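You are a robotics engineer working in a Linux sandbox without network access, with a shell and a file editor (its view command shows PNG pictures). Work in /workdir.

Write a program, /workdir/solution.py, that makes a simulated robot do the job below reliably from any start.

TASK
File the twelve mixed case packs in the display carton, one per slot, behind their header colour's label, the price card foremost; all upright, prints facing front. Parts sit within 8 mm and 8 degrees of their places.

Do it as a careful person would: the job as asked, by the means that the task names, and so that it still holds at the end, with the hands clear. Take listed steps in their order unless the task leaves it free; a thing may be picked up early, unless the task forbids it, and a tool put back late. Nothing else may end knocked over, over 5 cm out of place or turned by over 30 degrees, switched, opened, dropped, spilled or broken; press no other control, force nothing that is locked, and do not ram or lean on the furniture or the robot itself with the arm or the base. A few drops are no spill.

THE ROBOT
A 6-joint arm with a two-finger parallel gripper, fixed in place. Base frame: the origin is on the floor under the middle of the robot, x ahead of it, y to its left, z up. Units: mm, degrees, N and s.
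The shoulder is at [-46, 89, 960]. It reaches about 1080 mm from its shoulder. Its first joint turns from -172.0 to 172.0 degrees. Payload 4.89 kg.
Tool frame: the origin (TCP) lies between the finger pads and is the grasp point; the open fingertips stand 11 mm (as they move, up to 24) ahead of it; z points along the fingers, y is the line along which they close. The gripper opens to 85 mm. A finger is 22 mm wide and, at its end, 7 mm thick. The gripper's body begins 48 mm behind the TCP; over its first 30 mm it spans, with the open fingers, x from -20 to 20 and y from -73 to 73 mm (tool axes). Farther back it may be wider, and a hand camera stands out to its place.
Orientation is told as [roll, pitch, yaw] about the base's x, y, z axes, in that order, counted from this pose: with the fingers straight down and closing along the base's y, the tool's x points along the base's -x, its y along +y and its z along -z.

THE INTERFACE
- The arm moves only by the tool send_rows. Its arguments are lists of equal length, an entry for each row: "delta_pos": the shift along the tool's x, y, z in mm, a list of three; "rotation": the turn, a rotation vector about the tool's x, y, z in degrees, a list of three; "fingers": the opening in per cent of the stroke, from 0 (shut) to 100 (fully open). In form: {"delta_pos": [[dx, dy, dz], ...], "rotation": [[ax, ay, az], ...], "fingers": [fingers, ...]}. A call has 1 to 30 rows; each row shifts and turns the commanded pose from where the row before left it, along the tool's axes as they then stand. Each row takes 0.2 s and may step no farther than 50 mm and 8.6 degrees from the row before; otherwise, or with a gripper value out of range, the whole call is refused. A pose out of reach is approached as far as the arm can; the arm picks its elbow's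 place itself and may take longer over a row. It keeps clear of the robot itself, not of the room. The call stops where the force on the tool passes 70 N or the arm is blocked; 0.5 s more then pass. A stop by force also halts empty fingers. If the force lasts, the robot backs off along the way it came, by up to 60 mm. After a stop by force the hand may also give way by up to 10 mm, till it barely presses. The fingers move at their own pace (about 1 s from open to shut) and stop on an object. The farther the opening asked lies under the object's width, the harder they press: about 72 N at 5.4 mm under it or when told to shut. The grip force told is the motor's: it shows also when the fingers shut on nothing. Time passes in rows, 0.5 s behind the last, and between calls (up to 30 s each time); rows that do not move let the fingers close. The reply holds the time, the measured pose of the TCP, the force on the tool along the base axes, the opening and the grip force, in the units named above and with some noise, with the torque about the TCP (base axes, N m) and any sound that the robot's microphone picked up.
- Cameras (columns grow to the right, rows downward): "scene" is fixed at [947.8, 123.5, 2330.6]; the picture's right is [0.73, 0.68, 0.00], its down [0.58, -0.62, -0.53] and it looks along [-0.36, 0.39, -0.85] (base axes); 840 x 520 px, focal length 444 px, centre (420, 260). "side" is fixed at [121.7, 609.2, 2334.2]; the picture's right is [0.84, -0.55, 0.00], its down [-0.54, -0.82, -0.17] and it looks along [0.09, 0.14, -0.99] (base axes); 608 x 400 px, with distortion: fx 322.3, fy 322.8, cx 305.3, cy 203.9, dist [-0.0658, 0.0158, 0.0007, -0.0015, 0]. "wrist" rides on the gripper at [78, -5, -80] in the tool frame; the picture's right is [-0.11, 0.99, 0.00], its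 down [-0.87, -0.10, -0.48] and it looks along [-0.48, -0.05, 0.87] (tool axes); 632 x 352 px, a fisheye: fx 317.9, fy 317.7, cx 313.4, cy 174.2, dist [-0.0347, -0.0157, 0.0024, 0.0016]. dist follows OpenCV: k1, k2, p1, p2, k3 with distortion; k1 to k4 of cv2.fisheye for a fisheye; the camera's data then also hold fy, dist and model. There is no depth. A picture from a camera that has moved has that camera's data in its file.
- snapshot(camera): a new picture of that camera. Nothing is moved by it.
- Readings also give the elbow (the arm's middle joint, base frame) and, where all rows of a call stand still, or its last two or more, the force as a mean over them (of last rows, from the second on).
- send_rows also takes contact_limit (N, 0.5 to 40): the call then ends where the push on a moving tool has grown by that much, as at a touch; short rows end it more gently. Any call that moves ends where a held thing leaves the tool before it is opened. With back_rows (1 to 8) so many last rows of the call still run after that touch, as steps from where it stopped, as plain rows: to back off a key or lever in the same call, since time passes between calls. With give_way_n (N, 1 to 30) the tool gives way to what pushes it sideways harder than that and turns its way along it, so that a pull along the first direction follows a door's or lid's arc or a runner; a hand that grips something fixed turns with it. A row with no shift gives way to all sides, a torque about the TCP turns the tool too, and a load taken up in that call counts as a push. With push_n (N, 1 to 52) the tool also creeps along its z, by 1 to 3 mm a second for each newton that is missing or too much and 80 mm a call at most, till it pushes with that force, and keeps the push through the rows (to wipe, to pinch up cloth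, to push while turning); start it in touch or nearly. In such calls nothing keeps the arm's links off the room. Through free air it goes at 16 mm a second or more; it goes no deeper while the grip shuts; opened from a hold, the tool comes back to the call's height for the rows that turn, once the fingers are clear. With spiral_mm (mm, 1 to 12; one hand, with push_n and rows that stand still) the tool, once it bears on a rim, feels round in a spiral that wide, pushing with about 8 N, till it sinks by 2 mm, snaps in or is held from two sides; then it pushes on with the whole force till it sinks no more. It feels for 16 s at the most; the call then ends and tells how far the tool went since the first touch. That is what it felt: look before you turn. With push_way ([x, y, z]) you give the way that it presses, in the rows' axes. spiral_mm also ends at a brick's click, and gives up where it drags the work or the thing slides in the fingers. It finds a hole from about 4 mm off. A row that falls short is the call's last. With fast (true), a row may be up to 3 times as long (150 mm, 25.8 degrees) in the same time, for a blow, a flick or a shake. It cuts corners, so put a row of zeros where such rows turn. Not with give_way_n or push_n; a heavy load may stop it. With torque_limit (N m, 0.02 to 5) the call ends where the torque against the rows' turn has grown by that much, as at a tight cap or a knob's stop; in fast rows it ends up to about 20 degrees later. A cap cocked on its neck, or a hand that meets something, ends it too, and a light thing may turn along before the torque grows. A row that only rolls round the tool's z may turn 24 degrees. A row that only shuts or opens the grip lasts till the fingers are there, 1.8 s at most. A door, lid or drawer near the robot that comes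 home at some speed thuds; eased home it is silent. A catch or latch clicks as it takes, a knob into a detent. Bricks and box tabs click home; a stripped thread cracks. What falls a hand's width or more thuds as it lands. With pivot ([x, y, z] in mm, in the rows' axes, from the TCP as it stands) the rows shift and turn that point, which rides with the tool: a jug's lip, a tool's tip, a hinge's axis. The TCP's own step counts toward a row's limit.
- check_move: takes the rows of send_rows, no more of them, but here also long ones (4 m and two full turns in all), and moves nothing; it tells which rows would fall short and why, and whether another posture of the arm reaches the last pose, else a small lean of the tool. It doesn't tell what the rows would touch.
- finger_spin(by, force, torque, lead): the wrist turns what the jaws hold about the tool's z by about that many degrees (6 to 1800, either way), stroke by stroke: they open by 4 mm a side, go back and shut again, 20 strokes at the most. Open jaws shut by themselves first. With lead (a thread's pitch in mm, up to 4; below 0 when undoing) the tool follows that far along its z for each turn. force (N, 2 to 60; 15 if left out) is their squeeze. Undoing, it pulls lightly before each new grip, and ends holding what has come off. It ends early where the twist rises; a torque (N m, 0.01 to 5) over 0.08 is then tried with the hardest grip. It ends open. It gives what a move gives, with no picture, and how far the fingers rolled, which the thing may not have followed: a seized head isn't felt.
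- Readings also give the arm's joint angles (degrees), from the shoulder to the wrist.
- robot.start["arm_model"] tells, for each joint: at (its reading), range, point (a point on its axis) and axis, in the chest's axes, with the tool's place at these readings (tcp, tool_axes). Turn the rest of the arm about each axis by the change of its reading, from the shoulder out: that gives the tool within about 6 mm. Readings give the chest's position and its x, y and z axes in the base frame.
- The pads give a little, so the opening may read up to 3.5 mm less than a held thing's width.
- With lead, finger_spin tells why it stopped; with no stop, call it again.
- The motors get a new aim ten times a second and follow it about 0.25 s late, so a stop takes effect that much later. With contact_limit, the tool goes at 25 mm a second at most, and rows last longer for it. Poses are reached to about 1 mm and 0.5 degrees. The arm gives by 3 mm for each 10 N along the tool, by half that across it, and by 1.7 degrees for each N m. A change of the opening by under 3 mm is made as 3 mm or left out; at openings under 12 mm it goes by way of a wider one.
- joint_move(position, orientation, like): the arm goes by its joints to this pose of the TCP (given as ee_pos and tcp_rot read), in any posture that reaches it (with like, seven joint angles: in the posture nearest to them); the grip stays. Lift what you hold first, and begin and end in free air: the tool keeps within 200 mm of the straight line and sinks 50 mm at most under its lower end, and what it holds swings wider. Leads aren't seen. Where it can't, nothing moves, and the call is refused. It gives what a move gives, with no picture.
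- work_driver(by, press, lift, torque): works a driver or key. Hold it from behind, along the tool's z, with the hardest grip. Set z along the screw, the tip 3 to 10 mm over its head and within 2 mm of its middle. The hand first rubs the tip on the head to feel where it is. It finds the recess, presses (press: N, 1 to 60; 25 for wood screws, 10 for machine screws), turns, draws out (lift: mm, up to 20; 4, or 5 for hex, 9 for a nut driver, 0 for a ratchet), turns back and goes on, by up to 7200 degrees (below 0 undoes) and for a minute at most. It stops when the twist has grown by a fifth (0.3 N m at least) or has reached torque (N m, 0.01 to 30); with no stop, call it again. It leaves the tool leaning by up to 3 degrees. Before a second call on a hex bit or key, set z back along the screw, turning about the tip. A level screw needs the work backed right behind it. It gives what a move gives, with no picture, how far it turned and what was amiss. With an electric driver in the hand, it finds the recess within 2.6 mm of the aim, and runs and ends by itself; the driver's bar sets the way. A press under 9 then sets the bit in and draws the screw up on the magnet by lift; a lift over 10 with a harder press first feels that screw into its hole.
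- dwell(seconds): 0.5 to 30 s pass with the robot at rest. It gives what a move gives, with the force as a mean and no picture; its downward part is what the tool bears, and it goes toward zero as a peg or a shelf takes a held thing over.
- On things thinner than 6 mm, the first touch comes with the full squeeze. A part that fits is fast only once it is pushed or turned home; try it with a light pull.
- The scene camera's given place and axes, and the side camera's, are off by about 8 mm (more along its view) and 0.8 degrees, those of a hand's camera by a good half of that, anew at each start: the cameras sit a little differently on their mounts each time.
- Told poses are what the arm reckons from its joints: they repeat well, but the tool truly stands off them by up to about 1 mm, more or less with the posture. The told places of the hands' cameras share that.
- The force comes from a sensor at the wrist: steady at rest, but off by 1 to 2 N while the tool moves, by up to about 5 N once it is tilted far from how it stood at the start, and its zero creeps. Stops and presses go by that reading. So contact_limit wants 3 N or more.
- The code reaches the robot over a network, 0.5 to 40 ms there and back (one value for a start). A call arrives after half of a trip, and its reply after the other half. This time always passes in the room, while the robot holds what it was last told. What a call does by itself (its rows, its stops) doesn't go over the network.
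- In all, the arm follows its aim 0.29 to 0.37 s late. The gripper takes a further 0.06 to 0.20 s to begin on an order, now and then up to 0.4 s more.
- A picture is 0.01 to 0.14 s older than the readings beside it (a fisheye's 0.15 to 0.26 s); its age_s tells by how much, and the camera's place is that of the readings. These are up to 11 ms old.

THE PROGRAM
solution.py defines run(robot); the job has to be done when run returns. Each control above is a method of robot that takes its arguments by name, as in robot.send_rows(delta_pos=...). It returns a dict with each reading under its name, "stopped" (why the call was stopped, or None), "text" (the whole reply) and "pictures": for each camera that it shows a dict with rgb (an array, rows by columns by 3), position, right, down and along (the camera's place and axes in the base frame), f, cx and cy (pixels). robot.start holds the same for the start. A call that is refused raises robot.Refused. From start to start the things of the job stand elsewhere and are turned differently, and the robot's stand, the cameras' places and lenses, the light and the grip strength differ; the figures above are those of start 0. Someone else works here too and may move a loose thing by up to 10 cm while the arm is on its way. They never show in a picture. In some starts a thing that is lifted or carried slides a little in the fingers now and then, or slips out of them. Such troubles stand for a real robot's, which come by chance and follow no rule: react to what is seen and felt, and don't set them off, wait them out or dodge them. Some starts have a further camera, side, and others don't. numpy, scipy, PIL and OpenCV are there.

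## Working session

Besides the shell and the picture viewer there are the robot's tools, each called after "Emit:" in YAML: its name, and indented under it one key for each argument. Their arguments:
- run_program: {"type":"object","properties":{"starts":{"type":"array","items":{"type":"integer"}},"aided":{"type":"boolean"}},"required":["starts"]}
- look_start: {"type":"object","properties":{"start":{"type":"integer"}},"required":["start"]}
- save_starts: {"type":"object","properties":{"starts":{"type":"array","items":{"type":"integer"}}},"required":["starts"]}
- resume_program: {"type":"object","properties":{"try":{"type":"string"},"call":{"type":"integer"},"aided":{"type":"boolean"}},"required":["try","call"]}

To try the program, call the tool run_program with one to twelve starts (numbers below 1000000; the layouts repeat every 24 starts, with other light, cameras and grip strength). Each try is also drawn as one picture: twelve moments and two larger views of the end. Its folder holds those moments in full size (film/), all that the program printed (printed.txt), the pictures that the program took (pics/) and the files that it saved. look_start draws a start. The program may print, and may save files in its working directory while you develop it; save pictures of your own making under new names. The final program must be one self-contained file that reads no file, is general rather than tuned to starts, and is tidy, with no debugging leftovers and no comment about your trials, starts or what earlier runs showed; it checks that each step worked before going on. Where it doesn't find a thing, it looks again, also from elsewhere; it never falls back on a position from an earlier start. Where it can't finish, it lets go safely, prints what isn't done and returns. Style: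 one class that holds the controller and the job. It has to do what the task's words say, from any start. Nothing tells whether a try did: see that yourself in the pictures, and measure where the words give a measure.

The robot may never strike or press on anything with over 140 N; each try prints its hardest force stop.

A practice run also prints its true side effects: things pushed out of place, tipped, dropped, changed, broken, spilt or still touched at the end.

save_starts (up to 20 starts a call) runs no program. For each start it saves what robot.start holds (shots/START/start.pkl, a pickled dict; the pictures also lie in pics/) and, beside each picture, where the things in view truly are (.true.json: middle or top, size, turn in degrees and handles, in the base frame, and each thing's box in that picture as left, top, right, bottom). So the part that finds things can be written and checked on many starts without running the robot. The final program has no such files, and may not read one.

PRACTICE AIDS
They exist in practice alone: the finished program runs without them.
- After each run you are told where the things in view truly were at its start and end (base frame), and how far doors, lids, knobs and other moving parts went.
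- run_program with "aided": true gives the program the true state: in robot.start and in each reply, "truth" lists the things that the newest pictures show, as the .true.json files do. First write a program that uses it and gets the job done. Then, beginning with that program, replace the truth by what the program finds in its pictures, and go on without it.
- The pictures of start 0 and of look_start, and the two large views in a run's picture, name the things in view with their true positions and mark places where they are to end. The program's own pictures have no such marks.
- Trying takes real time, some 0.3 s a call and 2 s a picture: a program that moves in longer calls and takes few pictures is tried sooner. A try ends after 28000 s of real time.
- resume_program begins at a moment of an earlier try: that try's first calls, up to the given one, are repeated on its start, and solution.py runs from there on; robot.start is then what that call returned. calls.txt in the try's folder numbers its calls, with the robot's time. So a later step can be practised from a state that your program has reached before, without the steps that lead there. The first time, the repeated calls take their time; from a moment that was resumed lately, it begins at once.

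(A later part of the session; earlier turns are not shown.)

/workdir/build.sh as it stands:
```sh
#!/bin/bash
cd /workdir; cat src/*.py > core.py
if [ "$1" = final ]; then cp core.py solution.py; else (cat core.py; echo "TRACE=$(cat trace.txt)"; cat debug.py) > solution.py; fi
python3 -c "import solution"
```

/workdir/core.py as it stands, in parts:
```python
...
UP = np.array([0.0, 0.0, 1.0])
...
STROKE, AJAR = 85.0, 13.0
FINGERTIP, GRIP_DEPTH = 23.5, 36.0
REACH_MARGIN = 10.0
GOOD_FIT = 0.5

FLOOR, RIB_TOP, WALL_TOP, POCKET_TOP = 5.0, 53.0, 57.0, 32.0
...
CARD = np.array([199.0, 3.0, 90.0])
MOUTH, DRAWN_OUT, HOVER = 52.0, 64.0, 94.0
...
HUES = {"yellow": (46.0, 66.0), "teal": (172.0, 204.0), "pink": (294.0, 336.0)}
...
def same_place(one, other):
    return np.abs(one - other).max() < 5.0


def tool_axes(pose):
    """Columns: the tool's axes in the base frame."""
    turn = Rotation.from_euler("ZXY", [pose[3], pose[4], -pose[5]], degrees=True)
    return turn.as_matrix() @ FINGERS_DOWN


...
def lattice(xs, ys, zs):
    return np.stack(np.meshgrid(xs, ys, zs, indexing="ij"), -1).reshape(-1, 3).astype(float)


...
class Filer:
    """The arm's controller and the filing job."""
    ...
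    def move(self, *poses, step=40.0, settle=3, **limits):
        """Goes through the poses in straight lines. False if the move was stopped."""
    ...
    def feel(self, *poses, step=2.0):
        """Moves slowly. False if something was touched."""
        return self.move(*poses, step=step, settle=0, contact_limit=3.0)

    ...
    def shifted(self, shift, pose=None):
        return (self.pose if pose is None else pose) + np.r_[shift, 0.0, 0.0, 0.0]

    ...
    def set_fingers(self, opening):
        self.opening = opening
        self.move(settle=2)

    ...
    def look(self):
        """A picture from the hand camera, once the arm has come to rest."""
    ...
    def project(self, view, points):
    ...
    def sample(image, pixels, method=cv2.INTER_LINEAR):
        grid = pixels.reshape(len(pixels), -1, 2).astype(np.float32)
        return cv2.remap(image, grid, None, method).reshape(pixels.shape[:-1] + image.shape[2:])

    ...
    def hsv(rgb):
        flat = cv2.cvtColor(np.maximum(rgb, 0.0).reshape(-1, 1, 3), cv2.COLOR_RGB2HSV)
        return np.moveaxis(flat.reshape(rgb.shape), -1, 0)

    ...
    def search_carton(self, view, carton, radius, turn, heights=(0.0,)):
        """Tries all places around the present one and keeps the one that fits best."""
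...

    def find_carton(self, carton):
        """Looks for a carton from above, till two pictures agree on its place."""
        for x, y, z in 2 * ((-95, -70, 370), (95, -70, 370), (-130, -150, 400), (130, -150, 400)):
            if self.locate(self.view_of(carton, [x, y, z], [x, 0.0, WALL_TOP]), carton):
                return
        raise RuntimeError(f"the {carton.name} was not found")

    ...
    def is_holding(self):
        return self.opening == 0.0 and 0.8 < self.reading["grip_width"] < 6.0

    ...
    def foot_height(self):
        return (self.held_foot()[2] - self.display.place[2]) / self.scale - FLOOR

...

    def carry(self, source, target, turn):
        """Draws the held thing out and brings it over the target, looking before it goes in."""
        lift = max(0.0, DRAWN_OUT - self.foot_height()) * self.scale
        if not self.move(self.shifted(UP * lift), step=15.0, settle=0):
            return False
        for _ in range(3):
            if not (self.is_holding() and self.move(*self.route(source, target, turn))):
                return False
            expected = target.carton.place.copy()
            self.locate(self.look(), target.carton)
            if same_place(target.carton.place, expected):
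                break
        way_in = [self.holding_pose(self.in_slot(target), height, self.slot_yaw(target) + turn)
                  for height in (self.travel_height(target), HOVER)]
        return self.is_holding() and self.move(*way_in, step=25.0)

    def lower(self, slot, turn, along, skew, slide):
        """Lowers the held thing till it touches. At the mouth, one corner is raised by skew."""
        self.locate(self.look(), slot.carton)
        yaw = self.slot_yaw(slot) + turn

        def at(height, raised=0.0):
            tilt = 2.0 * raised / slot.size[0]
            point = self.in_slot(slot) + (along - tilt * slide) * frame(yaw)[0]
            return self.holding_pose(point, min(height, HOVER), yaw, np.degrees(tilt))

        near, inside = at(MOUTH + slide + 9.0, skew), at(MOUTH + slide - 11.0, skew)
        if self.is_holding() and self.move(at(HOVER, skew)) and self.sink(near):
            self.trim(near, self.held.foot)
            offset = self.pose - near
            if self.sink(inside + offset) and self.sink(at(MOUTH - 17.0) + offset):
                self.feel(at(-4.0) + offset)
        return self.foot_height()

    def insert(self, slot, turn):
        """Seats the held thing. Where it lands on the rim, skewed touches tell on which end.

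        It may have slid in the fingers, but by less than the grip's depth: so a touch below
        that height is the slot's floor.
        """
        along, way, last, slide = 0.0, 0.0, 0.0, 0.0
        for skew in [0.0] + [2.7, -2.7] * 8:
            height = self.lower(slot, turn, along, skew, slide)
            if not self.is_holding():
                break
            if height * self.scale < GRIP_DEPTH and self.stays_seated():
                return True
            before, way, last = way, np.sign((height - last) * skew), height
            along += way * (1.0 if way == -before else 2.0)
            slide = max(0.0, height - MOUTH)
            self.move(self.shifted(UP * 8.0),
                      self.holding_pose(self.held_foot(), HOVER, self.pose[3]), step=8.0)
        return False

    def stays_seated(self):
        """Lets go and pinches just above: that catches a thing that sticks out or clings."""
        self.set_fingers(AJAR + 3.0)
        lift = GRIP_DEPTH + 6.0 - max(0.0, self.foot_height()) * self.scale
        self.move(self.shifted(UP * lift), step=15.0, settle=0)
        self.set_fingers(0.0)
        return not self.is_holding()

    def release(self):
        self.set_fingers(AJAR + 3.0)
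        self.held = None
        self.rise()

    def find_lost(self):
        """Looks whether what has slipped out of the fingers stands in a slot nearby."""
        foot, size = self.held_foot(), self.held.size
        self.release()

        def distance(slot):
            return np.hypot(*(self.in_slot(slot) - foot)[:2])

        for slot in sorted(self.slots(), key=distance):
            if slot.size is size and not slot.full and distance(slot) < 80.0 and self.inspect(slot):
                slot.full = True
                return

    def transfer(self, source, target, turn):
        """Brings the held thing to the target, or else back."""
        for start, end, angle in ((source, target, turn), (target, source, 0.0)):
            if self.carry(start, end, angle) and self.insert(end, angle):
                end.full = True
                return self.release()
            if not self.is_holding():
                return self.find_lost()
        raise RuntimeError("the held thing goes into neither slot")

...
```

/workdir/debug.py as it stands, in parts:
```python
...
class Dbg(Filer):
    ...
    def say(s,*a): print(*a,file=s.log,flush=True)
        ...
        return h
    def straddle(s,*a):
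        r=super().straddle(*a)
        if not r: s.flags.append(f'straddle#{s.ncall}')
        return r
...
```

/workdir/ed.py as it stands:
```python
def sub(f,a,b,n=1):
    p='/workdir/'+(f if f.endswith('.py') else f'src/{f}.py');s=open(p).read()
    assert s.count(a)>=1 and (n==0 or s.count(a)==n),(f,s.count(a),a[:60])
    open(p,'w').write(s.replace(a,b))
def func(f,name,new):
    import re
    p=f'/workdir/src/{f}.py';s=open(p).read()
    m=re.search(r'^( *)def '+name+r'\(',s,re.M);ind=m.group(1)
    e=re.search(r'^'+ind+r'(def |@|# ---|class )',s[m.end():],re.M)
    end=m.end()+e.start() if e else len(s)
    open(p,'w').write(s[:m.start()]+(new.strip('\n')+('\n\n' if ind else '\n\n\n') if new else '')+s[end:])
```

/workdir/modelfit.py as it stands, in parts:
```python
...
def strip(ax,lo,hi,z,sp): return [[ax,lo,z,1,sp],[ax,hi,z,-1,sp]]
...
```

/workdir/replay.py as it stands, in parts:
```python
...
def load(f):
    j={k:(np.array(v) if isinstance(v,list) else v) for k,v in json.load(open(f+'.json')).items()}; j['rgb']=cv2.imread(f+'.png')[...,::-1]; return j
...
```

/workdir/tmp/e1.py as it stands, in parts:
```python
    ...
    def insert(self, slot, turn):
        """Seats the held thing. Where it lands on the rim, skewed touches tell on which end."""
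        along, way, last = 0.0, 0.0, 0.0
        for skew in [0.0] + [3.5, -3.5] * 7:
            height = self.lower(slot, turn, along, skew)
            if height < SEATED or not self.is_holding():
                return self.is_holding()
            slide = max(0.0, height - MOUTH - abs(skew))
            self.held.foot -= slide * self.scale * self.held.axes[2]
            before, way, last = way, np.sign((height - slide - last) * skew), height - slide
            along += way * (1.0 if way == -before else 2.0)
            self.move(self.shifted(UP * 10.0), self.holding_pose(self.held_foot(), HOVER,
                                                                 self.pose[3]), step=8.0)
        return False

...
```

View /workdir/tmp/a.png

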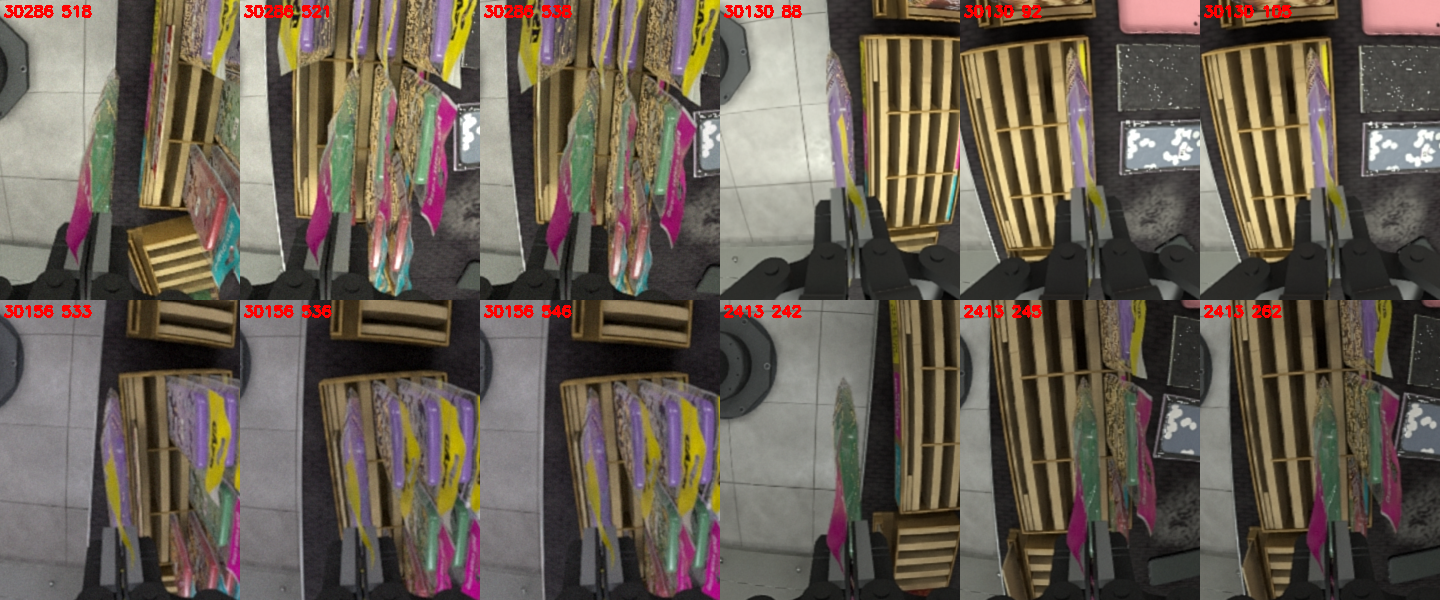

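```bash
cd /workdir && cat > h3.py <<'EOF'
import pickle,glob,re,numpy as np
from core import *
np.set_printoptions(precision=2,suppress=True,linewidth=200)
H=pickle.load(open('tmp/holds.pkl','rb')); A=[]
for s in H:
    for o in H[s]:
        f=Filer.__new__(Filer); f.__dict__.update(o['state']); A.append([f.foot_height()>110,o['q'],*o['d'][:2],s,int(o['name'][-9:-6])])
A=np.array(A)
for lane in (1,0):
    for lo,hi in((0,.5),(.5,.6),(.6,.65),(.65,.7),(.7,.8),(.8,1)):
        B=A[(A[:,0]==lane)&(A[:,1]>=lo)&(A[:,1]<hi)]
        if len(B): print('lane' if lane else 'hover',lo,hi,len(B),'rms',np.sqrt((B[:,2:4]**2).mean(0)),'max',abs(B[:,2:4]).max(0))
for s,n in((8418,578),(30208,586)): print(A[(A[:,4]==s)&(abs(A[:,5]-n)<45)][:,[0,1,2,3,5]])
S={}
for f in glob.glob('runs/0[23]*/log.txt')+glob.glob('runs/017*/log.txt'):
    tag=''
    for l in open(f):
        if ' pic ' in l: tag=l.split('>')[-1].strip()
        m=re.search(r'search (\w+) ([\d.]+) .*2nd ([\d.]+)',l)
        if m and tag in('carry','lower','grasp'): S.setdefault(tag,[]).append((float(m[2]),float(m[3])))
for t,v in S.items():
    v=np.array(v); print(t,len(v),'q lowest',np.sort(v[:,0])[:5],'2nd highest',np.sort(v[:,1])[-6:],'margin lowest',np.sort(v[:,0]-v[:,1])[:6])
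EOF
python3 h3.py
```

```text
lane 0.5 0.6 7 rms [0.86 0.74] max [1.75 1.37]
lane 0.6 0.65 14 rms [0.36 0.59] max [0.53 1.22]
lane 0.65 0.7 15 rms [0.7  1.31] max [1.8  3.86]
lane 0.7 0.8 99 rms [0.54 0.58] max [2.02 1.88]
lane 0.8 1 281 rms [0.65 0.48] max [2.85 1.92]
hover 0 0.5 22 rms [0.51 0.36] max [2.02 0.74]
hover 0.5 0.6 6 rms [0.83 0.76] max [1.73 1.42]
hover 0.6 0.65 7 rms [0.79 0.76] max [1.36 1.43]
hover 0.65 0.7 10 rms [0.43 0.34] max [0.86 0.6 ]
hover 0.7 0.8 59 rms [0.35 0.56] max [0.87 1.98]
hover 0.8 1 370 rms [0.53 0.47] max [2.15 1.73]
[[  1.     0.88   1.24   0.66 536.  ]
 [  0.     0.89   1.16   0.61 540.  ]
 [  1.     0.84   2.85  -0.18 578.  ]
 [  0.     0.87   1.82  -0.33 581.  ]
 [  0.     0.85   2.15  -0.46 605.  ]]
[[  1.     0.79  -0.71  -0.66 550.  ]
 [  0.     0.8   -0.48  -1.11 553.  ]
 [  1.     0.68  -0.22   3.86 586.  ]
 [  0.     0.9    0.35  -0.66 589.  ]]
grasp 325 q lowest [0.61 0.62 0.64 0.64 0.65] 2nd highest [0.7  0.7  0.7  0.7  0.71 0.78] margin lowest [0.05 0.07 0.08 0.08 0.09 0.09]
carry 316 q lowest [0.55 0.58 0.58 0.61 0.62] 2nd highest [0.77 0.77 0.78 0.78 0.79 0.84] margin lowest [0.04 0.08 0.09 0.1  0.11 0.12]
lower 375 q lowest [0.21 0.22 0.31 0.47 0.47] 2nd highest [0.76 0.76 0.77 0.77 0.77 0.77] margin lowest [0.   0.   0.   0.   0.   0.08]
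```

```bash
cd /workdir && cp -r src src_v2 && python3 - <<'EOF'
from ed import *
sub('a_head','GOOD_FIT = 0.5\n','GOOD_FIT, CLEAR_FIT = 0.5, 0.7\n')
func('d_carton','locate','''
    def locate(self, view, carton, least=GOOD_FIT):
        """Updates the carton's place from a picture. True if it is seen where it was expected."""
        before = carton.place.copy()
        if self.search_carton(view, carton, 160.0, 40.0) < least:
            carton.place = before
            return False
        return same_place(carton.place, before)
''')
sub('f_job','''        self.locate(self.look(), slot.carton)
        yaw =''','''        self.locate(self.look(), slot.carton, CLEAR_FIT)
        yaw =''')
sub('f_job','''            height = self.lower(slot, turn, along, skew, slide)
            if not self.is_holding():
                break
            if height * self.scale < GRIP_DEPTH and self.stays_seated():
                return True''','''            height = self.lower(slot, turn, along, skew, slide)
            if not self.is_holding():
                break
            if self.stays_seated():
                return True''')
sub('f_job','''            along += way * (1.0 if way == -before else 2.0)
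''','''            along = np.clip(along + way * (1.0 if way == -before else 2.0), -10.0, 10.0)
''')
sub('f_job','''        """Seats the held thing. Where it lands on the rim, skewed touches tell on which end.

        It may have slid in the fingers, but by less than the grip's depth: so a touch below
        that height is the slot's floor.
        """
''','''        """Seats the held thing. Where it lands on the rim, skewed touches tell on which end."""
''')
func('f_job','stays_seated','''
    def stays_seated(self):
        """Lets go and pinches just above: that catches a thing that sticks out or clings.

        It can't have slid by more than the grip's depth, so any higher it is on the rim.
        """
        height = max(0.0, self.foot_height()) * self.scale
        if height >= GRIP_DEPTH:
            return False
        self.set_fingers(AJAR + 3.0)
        self.move(self.shifted(UP * (GRIP_DEPTH + 6.0 - height)), step=15.0, settle=0)
        self.set_fingers(0.0)
        return not self.is_holding()
''')
sub('f_job','''    def carry(self, source, target, turn):
        """Draws the held thing out and brings it over the target, looking before it goes in."""
        lift = max(0.0, DRAWN_OUT - self.foot_height()) * self.scale
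        if not self.move(self.shifted(UP * lift), step=15.0, settle=0):
            return False
        for _''','''    def header_overlap(self):
        """How much header colour the hand camera sees in front of the fingers."""
        view = self.look()
        sides = lattice(11.0, np.arange(-8.0, 8.1, 0.5), np.arange(FINGERTIP - GRIP_DEPTH, 14.0))
        points = self.pose[:3] + sides @ tool_axes(self.pose).T
        hue, saturation, value = self.hsv(self.sample(view.rgb, self.project(view, points)))
        header = np.any([(hue > low) & (hue < high) for low, high in HUES.values()], axis=0)
        return np.mean(header * np.maximum(saturation * value - 10.0, 0.0))

    def draw_out(self):
        """Lifts the held thing out. A pack that slides to the fingertips is set down again."""
        seated, overlap = self.pose, self.header_overlap()
        self.move(self.shifted(UP * DRAWN_OUT * self.scale), step=15.0, settle=0)
        if not self.is_holding():
            return False
        if self.held.size is CARD or self.header_overlap() > 0.15 * overlap:
            return True
        self.feel(seated)
        return not self.stays_seated()

    def carry(self, source, target, turn):
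        """Brings the held thing over the target, looking at its carton before going in."""
        for _''')
sub('f_job','''        """Brings the held thing to the target, or else back."""
''','''        """Brings the held thing to the target, or else back."""
        if not self.draw_out():
            return self.find_lost()
''')
sub('f_job','"""Looks whether what has slipped out of the fingers stands in a slot nearby."""','"""Looks whether what has left the fingers stands in a slot nearby."""')
sub('debug.py','''    def straddle(s,*a):''','''    def header_overlap(s):
        r=super().header_overlap(); s.say('   OVERLAP',round(float(r),2)); return r
    def draw_out(s):
        r=super().draw_out(); s.say('   DRAW',r)
        return r
    def straddle(s,*a):''')
EOF
./build.sh; awk 'length>100' core.py; diff good_v2.py core.py | grep -c .; grep -n "size is" core.py
```

```text
86
758:        if self.held.size is CARD or self.header_overlap() > 0.15 * overlap:
837:            if slot.size is size and not slot.full and distance(slot) < 80.0 and self.inspect(slot):
```

Emit:
run_program:
  starts: [30000,30286,18,19]
  aided: true

```text
start 30000: the program ran to its end; ended at 1217 s after 662 calls; force stops 0; side effects: none; picture: runs/036_start30000/film.png
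truly, at the start (base frame, mm): yellow-topped case pack middle [175.0, 787.0, 874.0], turned 63.0 degrees; teal-topped case pack middle [205.0, 772.0, 874.0], turned 63.0 degrees; pink-topped case pack middle [236.0, 757.0, 874.0], turned 63.0 degrees; pink-topped case pack middle [266.0, 742.0, 874.0], turned 63.0 degrees; yellow-topped case pack middle [326.0, 711.0, 874.0], turned 63.0 degrees; teal-topped case pack middle [296.0, 727.0, 874.0], turned 63.0 degrees; pink-topped case pack middle [715.0, 286.0, 874.0], turned -125.0 degrees; yellow-topped case pack middle [771.0, 247.0, 874.0], turned -125.0 degrees; teal-topped case pack middle [660.0, 325.0, 874.0], turned -125.0 degrees; yellow-topped case pack middle [632.0, 344.0, 874.0], turned -125.0 degrees; teal-topped case pack middle [744.0, 266.0, 874.0], turned -125.0 degrees; pink-topped case pack middle [688.0, 305.0, 874.0], turned -125.0 degrees; price card middle [651.0, 229.0, 802.0], turned -35.0 degrees; delivery carton middle [240.0, 735.0, 780.0], turned -27.0 degrees; display carton middle [468.0, 514.0, 780.0], turned -36.0 degrees; bare phone case middle [445.0, 820.0, 758.0], turned -53.0 degrees
truly, at the end (base frame, mm): yellow-topped case pack middle [379.0, 571.0, 874.0], turned -36.0 degrees; teal-topped case pack middle [554.0, 444.0, 874.0], turned -36.0 degrees; pink-topped case pack middle [446.0, 484.0, 874.0], turned -36.0 degrees; pink-topped case pack middle [465.0, 507.0, 874.0], turned -36.0 degrees; yellow-topped case pack middle [395.0, 597.0, 874.0], turned -36.0 degrees; teal-topped case pack middle [572.0, 469.0, 874.0], turned -36.0 degrees; pink-topped case pack middle [483.0, 528.0, 874.0], turned -36.0 degrees; yellow-topped case pack middle [359.0, 543.0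, 874.0], turned -36.0 degrees; teal-topped case pack middle [587.0, 491.0, 874.0], turned -36.0 degrees; yellow-topped case pack middle [417.0, 625.0, 874.0], turned -36.0 degrees; teal-topped case pack middle [533.0, 414.0, 874.0], turned -36.0 degrees; pink-topped case pack middle [506.0, 562.0, 874.0], turned -36.0 degrees; price card middle [431.0, 460.0, 802.0], turned -36.0 degrees; display carton middle [469.0, 513.0, 780.0], turned -36.0 degrees
Everything is filed.
VERDICT OK 13 worst 5.9 [] ['h49#212', 'cling#212', 'h49#237', 'cling#237', 'h47#251', 'cling#251', 'h56#265', 'cling#265', 'locate#646']

start 30286: the program ran to its end; ended at 1068 s after 603 calls; force stops 0; side effects: none; picture: runs/036_start30286/film.png
truly, at the start (base frame, mm): yellow-topped case pack middle [677.0, 348.0, 871.0], turned -116.0 degrees; teal-topped case pack middle [647.0, 363.0, 871.0], turned -116.0 degrees; pink-topped case pack middle [737.0, 320.0, 871.0], turned -116.0 degrees; pink-topped case pack middle [767.0, 305.0, 871.0], turned -116.0 degrees; yellow-topped case pack middle [337.0, 685.0, 871.0], turned 36.0 degrees; teal-topped case pack middle [317.0, 711.0, 871.0], turned 36.0 degrees; pink-topped case pack middle [239.0, 818.0, 871.0], turned 36.0 degrees; yellow-topped case pack middle [708.0, 334.0, 871.0], turned -116.0 degrees; teal-topped case pack middle [798.0, 290.0, 871.0], turned -116.0 degrees; yellow-topped case pack middle [278.0, 764.0, 871.0], turned 36.0 degrees; teal-topped case pack middle [298.0, 738.0, 871.0], turned 36.0 degrees; pink-topped case pack middle [259.0, 791.0, 871.0], turned 36.0 degrees; price card middle [690.0, 251.0, 801.0], turned -26.0 degrees; delivery carton middle [272.0, 744.0,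 780.0], turned -54.0 degrees
truly, at the end (base frame, mm): yellow-topped case pack middle [459.0, 656.0, 871.0], turned -47.0 degrees; teal-topped case pack middle [605.0, 502.0, 871.0], turned -47.0 degrees; pink-topped case pack middle [528.0, 574.0, 871.0], turned -47.0 degrees; pink-topped case pack middle [465.0, 514.0, 871.0], turned -47.0 degrees; yellow-topped case pack middle [410.0, 610.0, 872.0], turned -47.0 degrees; teal-topped case pack middle [578.0, 477.0, 872.0], turned -47.0 degrees; pink-topped case pack middle [485.0, 537.0, 871.0], turned -47.0 degrees; yellow-topped case pack middle [432.0, 631.0, 871.0], turned -47.0 degrees; teal-topped case pack middle [536.0, 437.0, 871.0], turned -47.0 degrees; yellow-topped case pack middle [391.0, 592.0, 871.0], turned -47.0 degrees; teal-topped case pack middle [555.0, 454.0, 872.0], turned -47.0 degrees; pink-topped case pack middle [509.0, 557.0, 871.0], turned -47.0 degrees; price card middle [442.0, 496.0, 801.0], turned -47.0 degrees; display carton middle [489.0, 539.0, 780.0], turned -47.0 degrees; delivery carton middle [718.0, 309.0, 780.0], turned -26.0 degrees
Everything is filed.
VERDICT OK 13 worst 4.2 [] ['locate#504']

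start 18: the program ran to its end; ended at 1114 s after 618 calls; force stops 0; side effects: none; picture: runs/036_start18/film.png
truly, at the start (base frame, mm): yellow-topped case pack middle [275.0, 757.0, 859.0], turned 30.0 degrees; teal-topped case pack middle [291.0, 730.0, 859.0], turned 30.0 degrees; pink-topped case pack middle [243.0, 811.0, 859.0], turned 30.0 degrees; pink-topped case pack middle [310.0, 698.0, 859.0], turned 30.0 degrees; yellow-topped case pack middle [259.0, 784.0, 859.0], turned 30.0 degrees; teal-topped case pack middle [230.0, 834.0, 859.0], turned 30.0 degrees; pink-topped case pack middle [677.0, 387.0, 859.0], turned -132.0 degrees; yellow-topped case pack middle [771.0, 304.0, 859.0], turned -132.0 degrees; teal-topped case pack middle [724.0, 346.0, 859.0], turned -132.0 degrees; yellow-topped case pack middle [747.0, 325.0, 859.0], turned -132.0 degrees; teal-topped case pack middle [701.0, 366.0, 859.0], turned -132.0 degrees; pink-topped case pack middle [794.0, 283.0, 859.0], turned -132.0 degrees; price card middle [686.0, 275.0, 792.0], turned -42.0 degrees; display carton middle [503.0, 527.0, 772.0], turned -33.0 degrees; delivery carton middle [727.0, 321.0, 772.0], turned -42.0 degrees
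truly, at the end (base frame, mm): yellow-topped case pack middle [432.0, 603.0, 859.0], turned -33.0 degrees; teal-topped case pack middle [583.0, 465.0, 859.0], turned -33.0 degrees; pink-topped case pack middle [500.0, 520.0, 859.0], turned -33.0 degrees; pink-topped case pack middle [518.0, 549.0, 859.0], turned -33.0 degrees; yellow-topped case pack middle [416.0, 577.0, 859.0], turned -33.0 degrees; teal-topped case pack middle [566.0, 439.0, 859.0], turned -33.0 degrees; pink-topped case pack middle [531.0, 569.0, 859.0], turned -33.0 degrees; yellow-topped case pack middle [401.0, 552.0, 859.0], turned -34.0 degrees; teal-topped case pack middle [602.0, 493.0, 859.0], turned -33.0 degrees; yellow-topped case pack middle [448.0, 624.0, 859.0], turned -33.0 degrees; teal-topped case pack middle [617.0, 517.0, 859.0], turned -33.0 degrees; pink-topped case pack middle [486.0, 498.0, 859.0], turned -33.0 degrees; price card middle [470.0, 476.0, 792.0], turned -33.0 degrees; display carton middle [503.0, 527.0, 772.0], turned -33.0 degrees
Everything is filed.
VERDICT OK 13 worst 4.9 [] ['locate#557', 'h12#567', 'locate#600']

start 19: the program ran to its end; ended at 1309 s after 704 calls; force stops 0; side effects: none; picture: runs/036_start19/film.png
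truly, at the start (base frame, mm): yellow-topped case pack middle [860.0, 202.0, 862.0], turned -143.0 degrees; teal-topped case pack middle [884.0, 171.0, 862.0], turned -143.0 degrees; pink-topped case pack middle [422.0, 672.0, 862.0], turned 38.0 degrees; pink-topped case pack middle [442.0, 646.0, 862.0], turned 38.0 degrees; yellow-topped case pack middle [919.0, 124.0, 862.0], turned 37.0 degrees; teal-topped case pack middle [482.0, 595.0, 862.0], turned 38.0 degrees; pink-topped case pack middle [462.0, 621.0, 862.0], turned -142.0 degrees; yellow-topped case pack middle [845.0, 224.0, 862.0], turned -143.0 degrees; teal-topped case pack middle [385.0, 719.0, 862.0], turned 38.0 degrees; yellow-topped case pack middle [825.0, 250.0, 862.0], turned 37.0 degrees; teal-topped case pack middle [900.0, 150.0, 862.0], turned -143.0 degrees; pink-topped case pack middle [401.0, 698.0, 862.0], turned -142.0 degrees; price card middle [807.0, 138.0, 792.0], turned -53.0 degrees; display carton middle [602.0, 398.0, 772.0], turned -47.0 degrees; delivery carton middle [858.0, 176.0, 772.0], turned -53.0 degrees
truly, at the end (base frame, mm): yellow-topped case pack middle [522.0, 466.0, 862.0], turned -47.0 degrees; teal-topped case pack middle [714.0, 359.0, 862.0], turned -47.0 degrees; pink-topped case pack middle [600.0, 396.0, 862.0], turned -47.0 degrees; pink-topped case pack middle [620.0, 416.0, 862.0], turned -47.0 degrees; yellow-topped case pack middle [506.0, 449.0, 862.0], turned -47.0 degrees; teal-topped case pack middle [688.0, 335.0, 862.0], turned -47.0 degrees; pink-topped case pack middle [643.0, 435.0, 862.0], turned -47.0 degrees; yellow-topped case pack middle [548.0, 490.0, 862.0], turned -47.0 degrees; teal-topped case pack middle [670.0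, 319.0, 862.0], turned -47.0 degrees; yellow-topped case pack middle [567.0, 508.0, 862.0], turned -47.0 degrees; teal-topped case pack middle [644.0, 293.0, 862.0], turned -47.0 degrees; pink-topped case pack middle [579.0, 374.0, 862.0], turned -47.0 degrees; price card middle [557.0, 354.0, 792.0], turned -47.0 degrees; display carton middle [602.0, 398.0, 772.0], turned -47.0 degrees; delivery carton middle [420.0, 646.0, 772.0], turned -52.0 degrees
Everything is filed.
VERDICT OK 13 worst 5.3 [] ['park#155', 'h85#437', 'cling#437', 'h60#669', 'cling#669', 'h57#682', 'cling#682', 'h11#694']
```

```bash
cd /workdir && cat > ov.py <<'EOF'
import sys,glob,re,numpy as np
for f in sorted(glob.glob(sys.argv[1]+'/log.txt')):
    out=[];o=[];e=[]
    for l in open(f):
        if 'held err' in l: last=float(re.search(r'\[(.*)\]',l)[1].split()[2])
        if 'OVERLAP' in l: o.append(float(l.split()[1])); e.append(last)
        if 'DRAW' in l:
            out.append((f'{o[1]/(o[0]+1e-9):.2f}/{e[0]-e[1]:.0f}' if len(o)==2 else 'one')+('' if 'True' in l else '!')); o=[];e=[]
    print(f[5:-8],' '.join(out))
EOF
N=$(ls runs | tail -1 | cut -c1-3); python3 ov.py "runs/${N}_*"
```

```text
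036_start18 0.93/0 1.05/-0 1.03/0 0.95/-0 one 1.08/0 1.11/0 1.00/0 0.99/0 1.01/0 1.02/1 0.63/7 0.79/0
036_start19 0.99/-1 0.95/-0 1.11/-1 1.04/0 one 0.96/-0 0.88/0 1.17/-0 1.02/-0 1.12/0 1.01/-0 1.17/-1 1.03/-0 1.03/0
036_start30000 1.09/-0 1.19/-0 1.13/-0 1.00/0 one 1.15/-0 0.92/-0 0.89/-0 0.91/-0 0.93/0 1.05/-0 1.17/-0 1.10/0
036_start30286 1.14/1 0.92/0 1.05/1 1.06/0 one 1.18/-0 1.15/1 1.15/1 1.06/1 1.04/0 0.94/0 1.02/0 0.98/0
```

```bash
cd /workdir && ls && cat build.sh && wc -l src/*.py && cat mkexp.py && cat debug.py | head -120
```

```text
bench.py
bias.py
build.sh
callsof.py
core.py
cover.py
cover2.py
debug.py
dev.py
ed.py
ends.py
faces.py
final_err.py
foot.py
good_v1.py
good_v2.py
gstop.py
h2.py
h3.py
held.py
ins.py
judge.py
mkexp.py
modelfit.py
mont.py
moved.py
off.py
ov.py
p.py
pairs.py
pics
pv.py
reach.py
replay.py
replay2.py
runs
seq.py
seq2.py
seq3.py
sheet.py
shots
show.py
slides.py
solution.py
src
src_bak1
src_v1
src_v2
start0
stats.py
t1.py
t2.py
tab.py
tmp
trace.txt
x1.py
x2.py
x3.py
#!/bin/bash
cd /workdir; cat src/*.py > core.py
if [ "$1" = final ]; then cp core.py solution.py; else (cat core.py; echo "TRACE=$(cat trace.txt)"; cat debug.py) > solution.py; fi
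python3 -c "import solution"
  131 src/a_head.py
  104 src/b_arm.py
   80 src/c_cam.py
  167 src/d_carton.py
  115 src/e_survey.py
  329 src/f_job.py
    3 src/z_end.py
  929 total
"""mkexp.py RUN PIC EXPFILE : solution.py = core+debug+state of that picture+experiment(d)"""
import sys,pickle,base64,subprocess,zlib
subprocess.run('./build.sh')
D=pickle.load(open(f'runs/{sys.argv[1]}/recs.pkl','rb')); rec=D['recs'][int(sys.argv[2])]
st=dict(D['start']); st['pictures']={'wrist':{k:v for k,v in st['pictures']['wrist'].items() if k!='rgb'}}
blob=base64.b64encode(zlib.compress(pickle.dumps((st,rec['state'])))).decode()
open('solution.py','a').write(f'''
import base64,zlib
ST,STATE=pickle.loads(zlib.decompress(base64.b64decode("{blob}")))
{open(sys.argv[3]).read()}
def run(robot):
    class Q:
        start=ST
        def __getattr__(s,n): return getattr(robot,n)
    d=Dbg(Q()); d.__dict__.update(STATE); d.display.edges=display_edges()
    for c in d.deliveries: c.edges=delivery_edges()
    v=''
    try: experiment(d); v=verdict(d)
    except Exception: v=traceback.format_exc(); d.say(v); v=v[-200:]
    print(v,d.flags[:12])
    pickle.dump(dict(start=ST,recs=d.recs),open('recs.pkl','wb'))
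''')
print('resume at call',rec['call'],rec['tag'])

# ======== development wrapper ========
import pickle, sys, copy, time as _time, traceback
np.set_printoptions(precision=2, suppress=True, linewidth=200)
class Dbg(Filer):
    def __init__(s, robot):
        s.log=open('log.txt','w'); s.recs=[]; s.truth=robot.start.get('truth',[]); s.ncall=0; s.flags=[]
        class P:
            def __getattr__(_, n):
                f=getattr(robot,n)
                if n in('start','Refused'): return f
                def g(**k):
                    r=f(**k); s.ncall+=1; s.hook(n,k,r); return r
                return g
        super().__init__(P())
    def say(s,*a): print(*a,file=s.log,flush=True)
    def where(s):
        return '>'.join(f.name for f in traceback.extract_stack()[:-1] if hasattr(Filer,f.name) and f.name not in('run','move','look','view_of','send','feel'))
    def hook(s,n,k,r):
        if 'truth' in r: s.truth=r['truth']
        if n=='snapshot':
            st={a:b for a,b in s.__dict__.items() if a in('pose','mount_error','bloom','scale','display','deliveries','held','opening')}
            st=copy.deepcopy(st,{id(getattr(s.held,'view',s)):None}); st['reading']={a:b for a,b in s.reading.items() if a not in('pictures','truth')}
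            s.recs.append(dict(tag=s.where(),pictures=r['pictures'],truth=r.get('truth'),state=st,call=s.ncall))
            s.say(f'#{s.ncall} pic {len(s.recs)-1}',s.where())
            if s.held is not None and s.truth:
                R=tool_axes(s.pose); h=s.held; mid=h.foot+h.axes[2]*h.size[2]*s.scale/2
                T=[t for t in s.truth if ('topped case' if h.size[2]>100 else 'price') in t['name']]
                if T:
                    t=min(T,key=lambda t:np.linalg.norm(t['centre']-s.pose[:3]-R@mid))
                    e=h.axes@((t['centre']-s.pose[:3])@R-mid)
                    s.say('   held err',e.round(1),'tilt',t['tilt'],'yaw',round(wrap(t['yaw']-s.pose[3])))
                    if np.abs(e[:2]).max()>2.5: s.flags.append(f'held#{s.ncall}')
        elif 'ee_pos' in r and n!='dwell':
            known=('time','mean force','ee_pos','tcp_rot','wrist_force','ft_torque','grip_width','grasp_force','joint angles','elbow','chest position','chest axes',"joints allow a turn about the tool's z of")
            ex=[l[:70 if 'as much' in l else 200] for l in r['text'].split('\n') if l.split(':')[0] not in known]
            if any('as much' not in l and 'so far' not in l for l in ex): s.flags.append(f'text#{s.ncall}')
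            s.say(f'  #{s.ncall} mv',s.where().split('>')[-1],r['time'],r['ee_pos'],r['tcp_rot'],r['wrist_force'],r['grip_width'],ex or '')
    def close_on(s,slot):
        r=super().close_on(slot); s.say('   grip',s.reading['grip_width'],s.reading['grasp_force'],'tilt',round(s.pose[5]))
        if r and s.truth: s.robot.snapshot(camera='wrist')
        if not r: s.flags.append(f'close#{s.ncall}')
        return r
    def lower(s,slot,turn,along,skew,slide):
        h=super().lower(slot,turn,along,skew,slide); s.say('   LOWER',(slot.x,slot.y),'along',along,'skew',skew,'h',round(h,1))
        if h>9: s.flags.append(f'h{h:.0f}#{s.ncall}')
        return h
    def header_overlap(s):
        r=super().header_overlap(); s.say('   OVERLAP',round(float(r),2)); return r
    def draw_out(s):
        r=super().draw_out(); s.say('   DRAW',r)
        return r
    def straddle(s,*a):
        r=super().straddle(*a)
        if not r: s.flags.append(f'straddle#{s.ncall}')
        return r
    def stays_seated(s):
        r=super().stays_seated()
        if not r: s.flags.append(f'cling#{s.ncall}')
        return r
    def target_for(s,*a):
        r=super().target_for(*a)
        if r.parked: s.flags.append(f'park#{s.ncall}')
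        return r
    def find_lost(s):
        s.flags.append(f'LOST#{s.ncall}'); return super().find_lost()
    def inspect(s,slot):
        r=super().inspect(slot); s.say('   -> inspect',(slot.x,slot.y),r)
        if r is None and 'survey' not in s.where(): s.flags.append(f'NONE#{s.ncall}')
        if s.ncall>1100: raise KeyError('too long')
        return r
    def cerr(s,c):
        T=[t for t in s.truth if t['name']==c.name and np.hypot(*(t['centre']-c.place[:3])[:2])<250]
        if not T: return ''
        t=T[0]; return 'err',np.r_[frame(c.place[3])@(c.place[:3]-[*t['centre'][:2],t['foot_top_z'][0]]),c.place[3]-t['yaw']].round(1)
    def fit_carton(s,v,c,*a):
        q=super().fit_carton(v,c,*a); s.qs=getattr(s,'qs',[])+[(round(q,2),c.place.copy())]; return q
    def search_carton(s,v,c,*a,**k):
        b=c.place.copy(); n=len(getattr(s,'qs',[])); q=super().search_carton(v,c,*a,**k); s.say('   search',c.name[:3],round(q,2),'moved',(c.place-b).round(1),*s.cerr(c),'2nd',max([0]+[x for x,p in s.qs[n:] if abs(p-c.place).max()>5])); return q
    def locate(s,v,c,*a,**k):
        s.qs=[]; b=c.place.copy(); ok=super().locate(v,c,*a,**k)
        if not ok and 'survey' not in s.where(): s.flags.append(f'locate#{s.ncall}')
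        return ok
    def calibrate(s):
        r=super().calibrate(); s.say('CAL',bool(r),s.mount_error,s.scale,s.display.place,*s.cerr(s.display),[t['size'] for t in s.truth if 'display' in t['name']],[round(float(np.median(abs(s.misfit(s.match_edges(v,s.display,1.5))))),2) for v in r or []]); return r
    def colour_shares(s,*a,**k):
        r=super().colour_shares(*a,**k); s.say('   shares',s.where().split('>')[-3:-2],{a:round(float(b),2) for a,b in r.items()}); return r
    def face_colours(s,v,slot,*a):
        rgb=super().face_colours(v,slot,*a); h,sa,_=s.hsv(rgb)
        T=[t for t in s.truth if np.linalg.norm(np.array(t.get('centre',0))-s.in_slot(slot,UP*slot.size[2]/2))<12]
        tr=round(abs(wrap(T[0]['yaw']-s.slot_yaw(slot)))) if T else None
        s.say('   face',*(('card',np.mean((np.abs(wrap(h)) < 16.0) & (sa > 0.35)).round(2)) if slot is slot.carton.card else ('pack',np.mean((sa > 0.2) & ~s.is_cardboard(rgb)).round(2))),len(rgb),'true',tr); return rgb
def _trace(name):
    def f(s,*a,**k):
        r=getattr(Filer,name)(s,*a,**k); s.say('   ->',name,[(x.x,x.y,x.kind) for x in a if hasattr(x,'full')],r if not isinstance(r,SimpleNamespace) else 'obj'); return r
    setattr(Dbg,name,f)
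for _n in TRACE:
    if hasattr(Filer,_n): _trace(_n)
def verdict(d):
    d.truth=sum((d.robot.snapshot(camera=c).get('truth') or [] for c in ('scene',)),[])
    if not d.truth or d.display is None: return ''
    D=d.display.place; bad=[]; used=set(); worst=0
    for t in d.truth:
        if 'topped case' in t['name'] or 'price' in t['name']:
            S=[s for s in d.display.slots if s.kind in t['name']]
            s=min(S,key=lambda s:np.linalg.norm(d.in_slot(s,UP*s.size[2]/2)-t['centre']))
            e=np.linalg.norm(d.in_slot(s,UP*s.size[2]/2)-t['centre'])
            if e>7 or abs(wrap(t['yaw']-D[3]))>6 or t['tilt']>6 or id(s) in used: bad.append((t['name'][:5],round(e),round(wrap(t['yaw']-D[3])),t['tilt']))
            else: used.add(id(s)); worst=max(worst,e)
    return f'VERDICT {"OK" if len(used)==13 else "BAD"} {len(used)} worst {worst:.1f} {bad[:4]}'
def run(robot):
    d=Dbg(robot); v=''
    try:
        d.run(); v=verdict(d)
    except Exception:
        v=traceback.format_exc(); d.say(v); v=v[-150:]
        d.robot.dwell(seconds=1)
        for c in ('wrist','scene','side'): d.robot.snapshot(camera=c)
    d.say(v,d.flags); print(v,d.flags[:12])
    pickle.dump(dict(start=robot.start,recs=d.recs),open('recs.pkl','wb'))
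```

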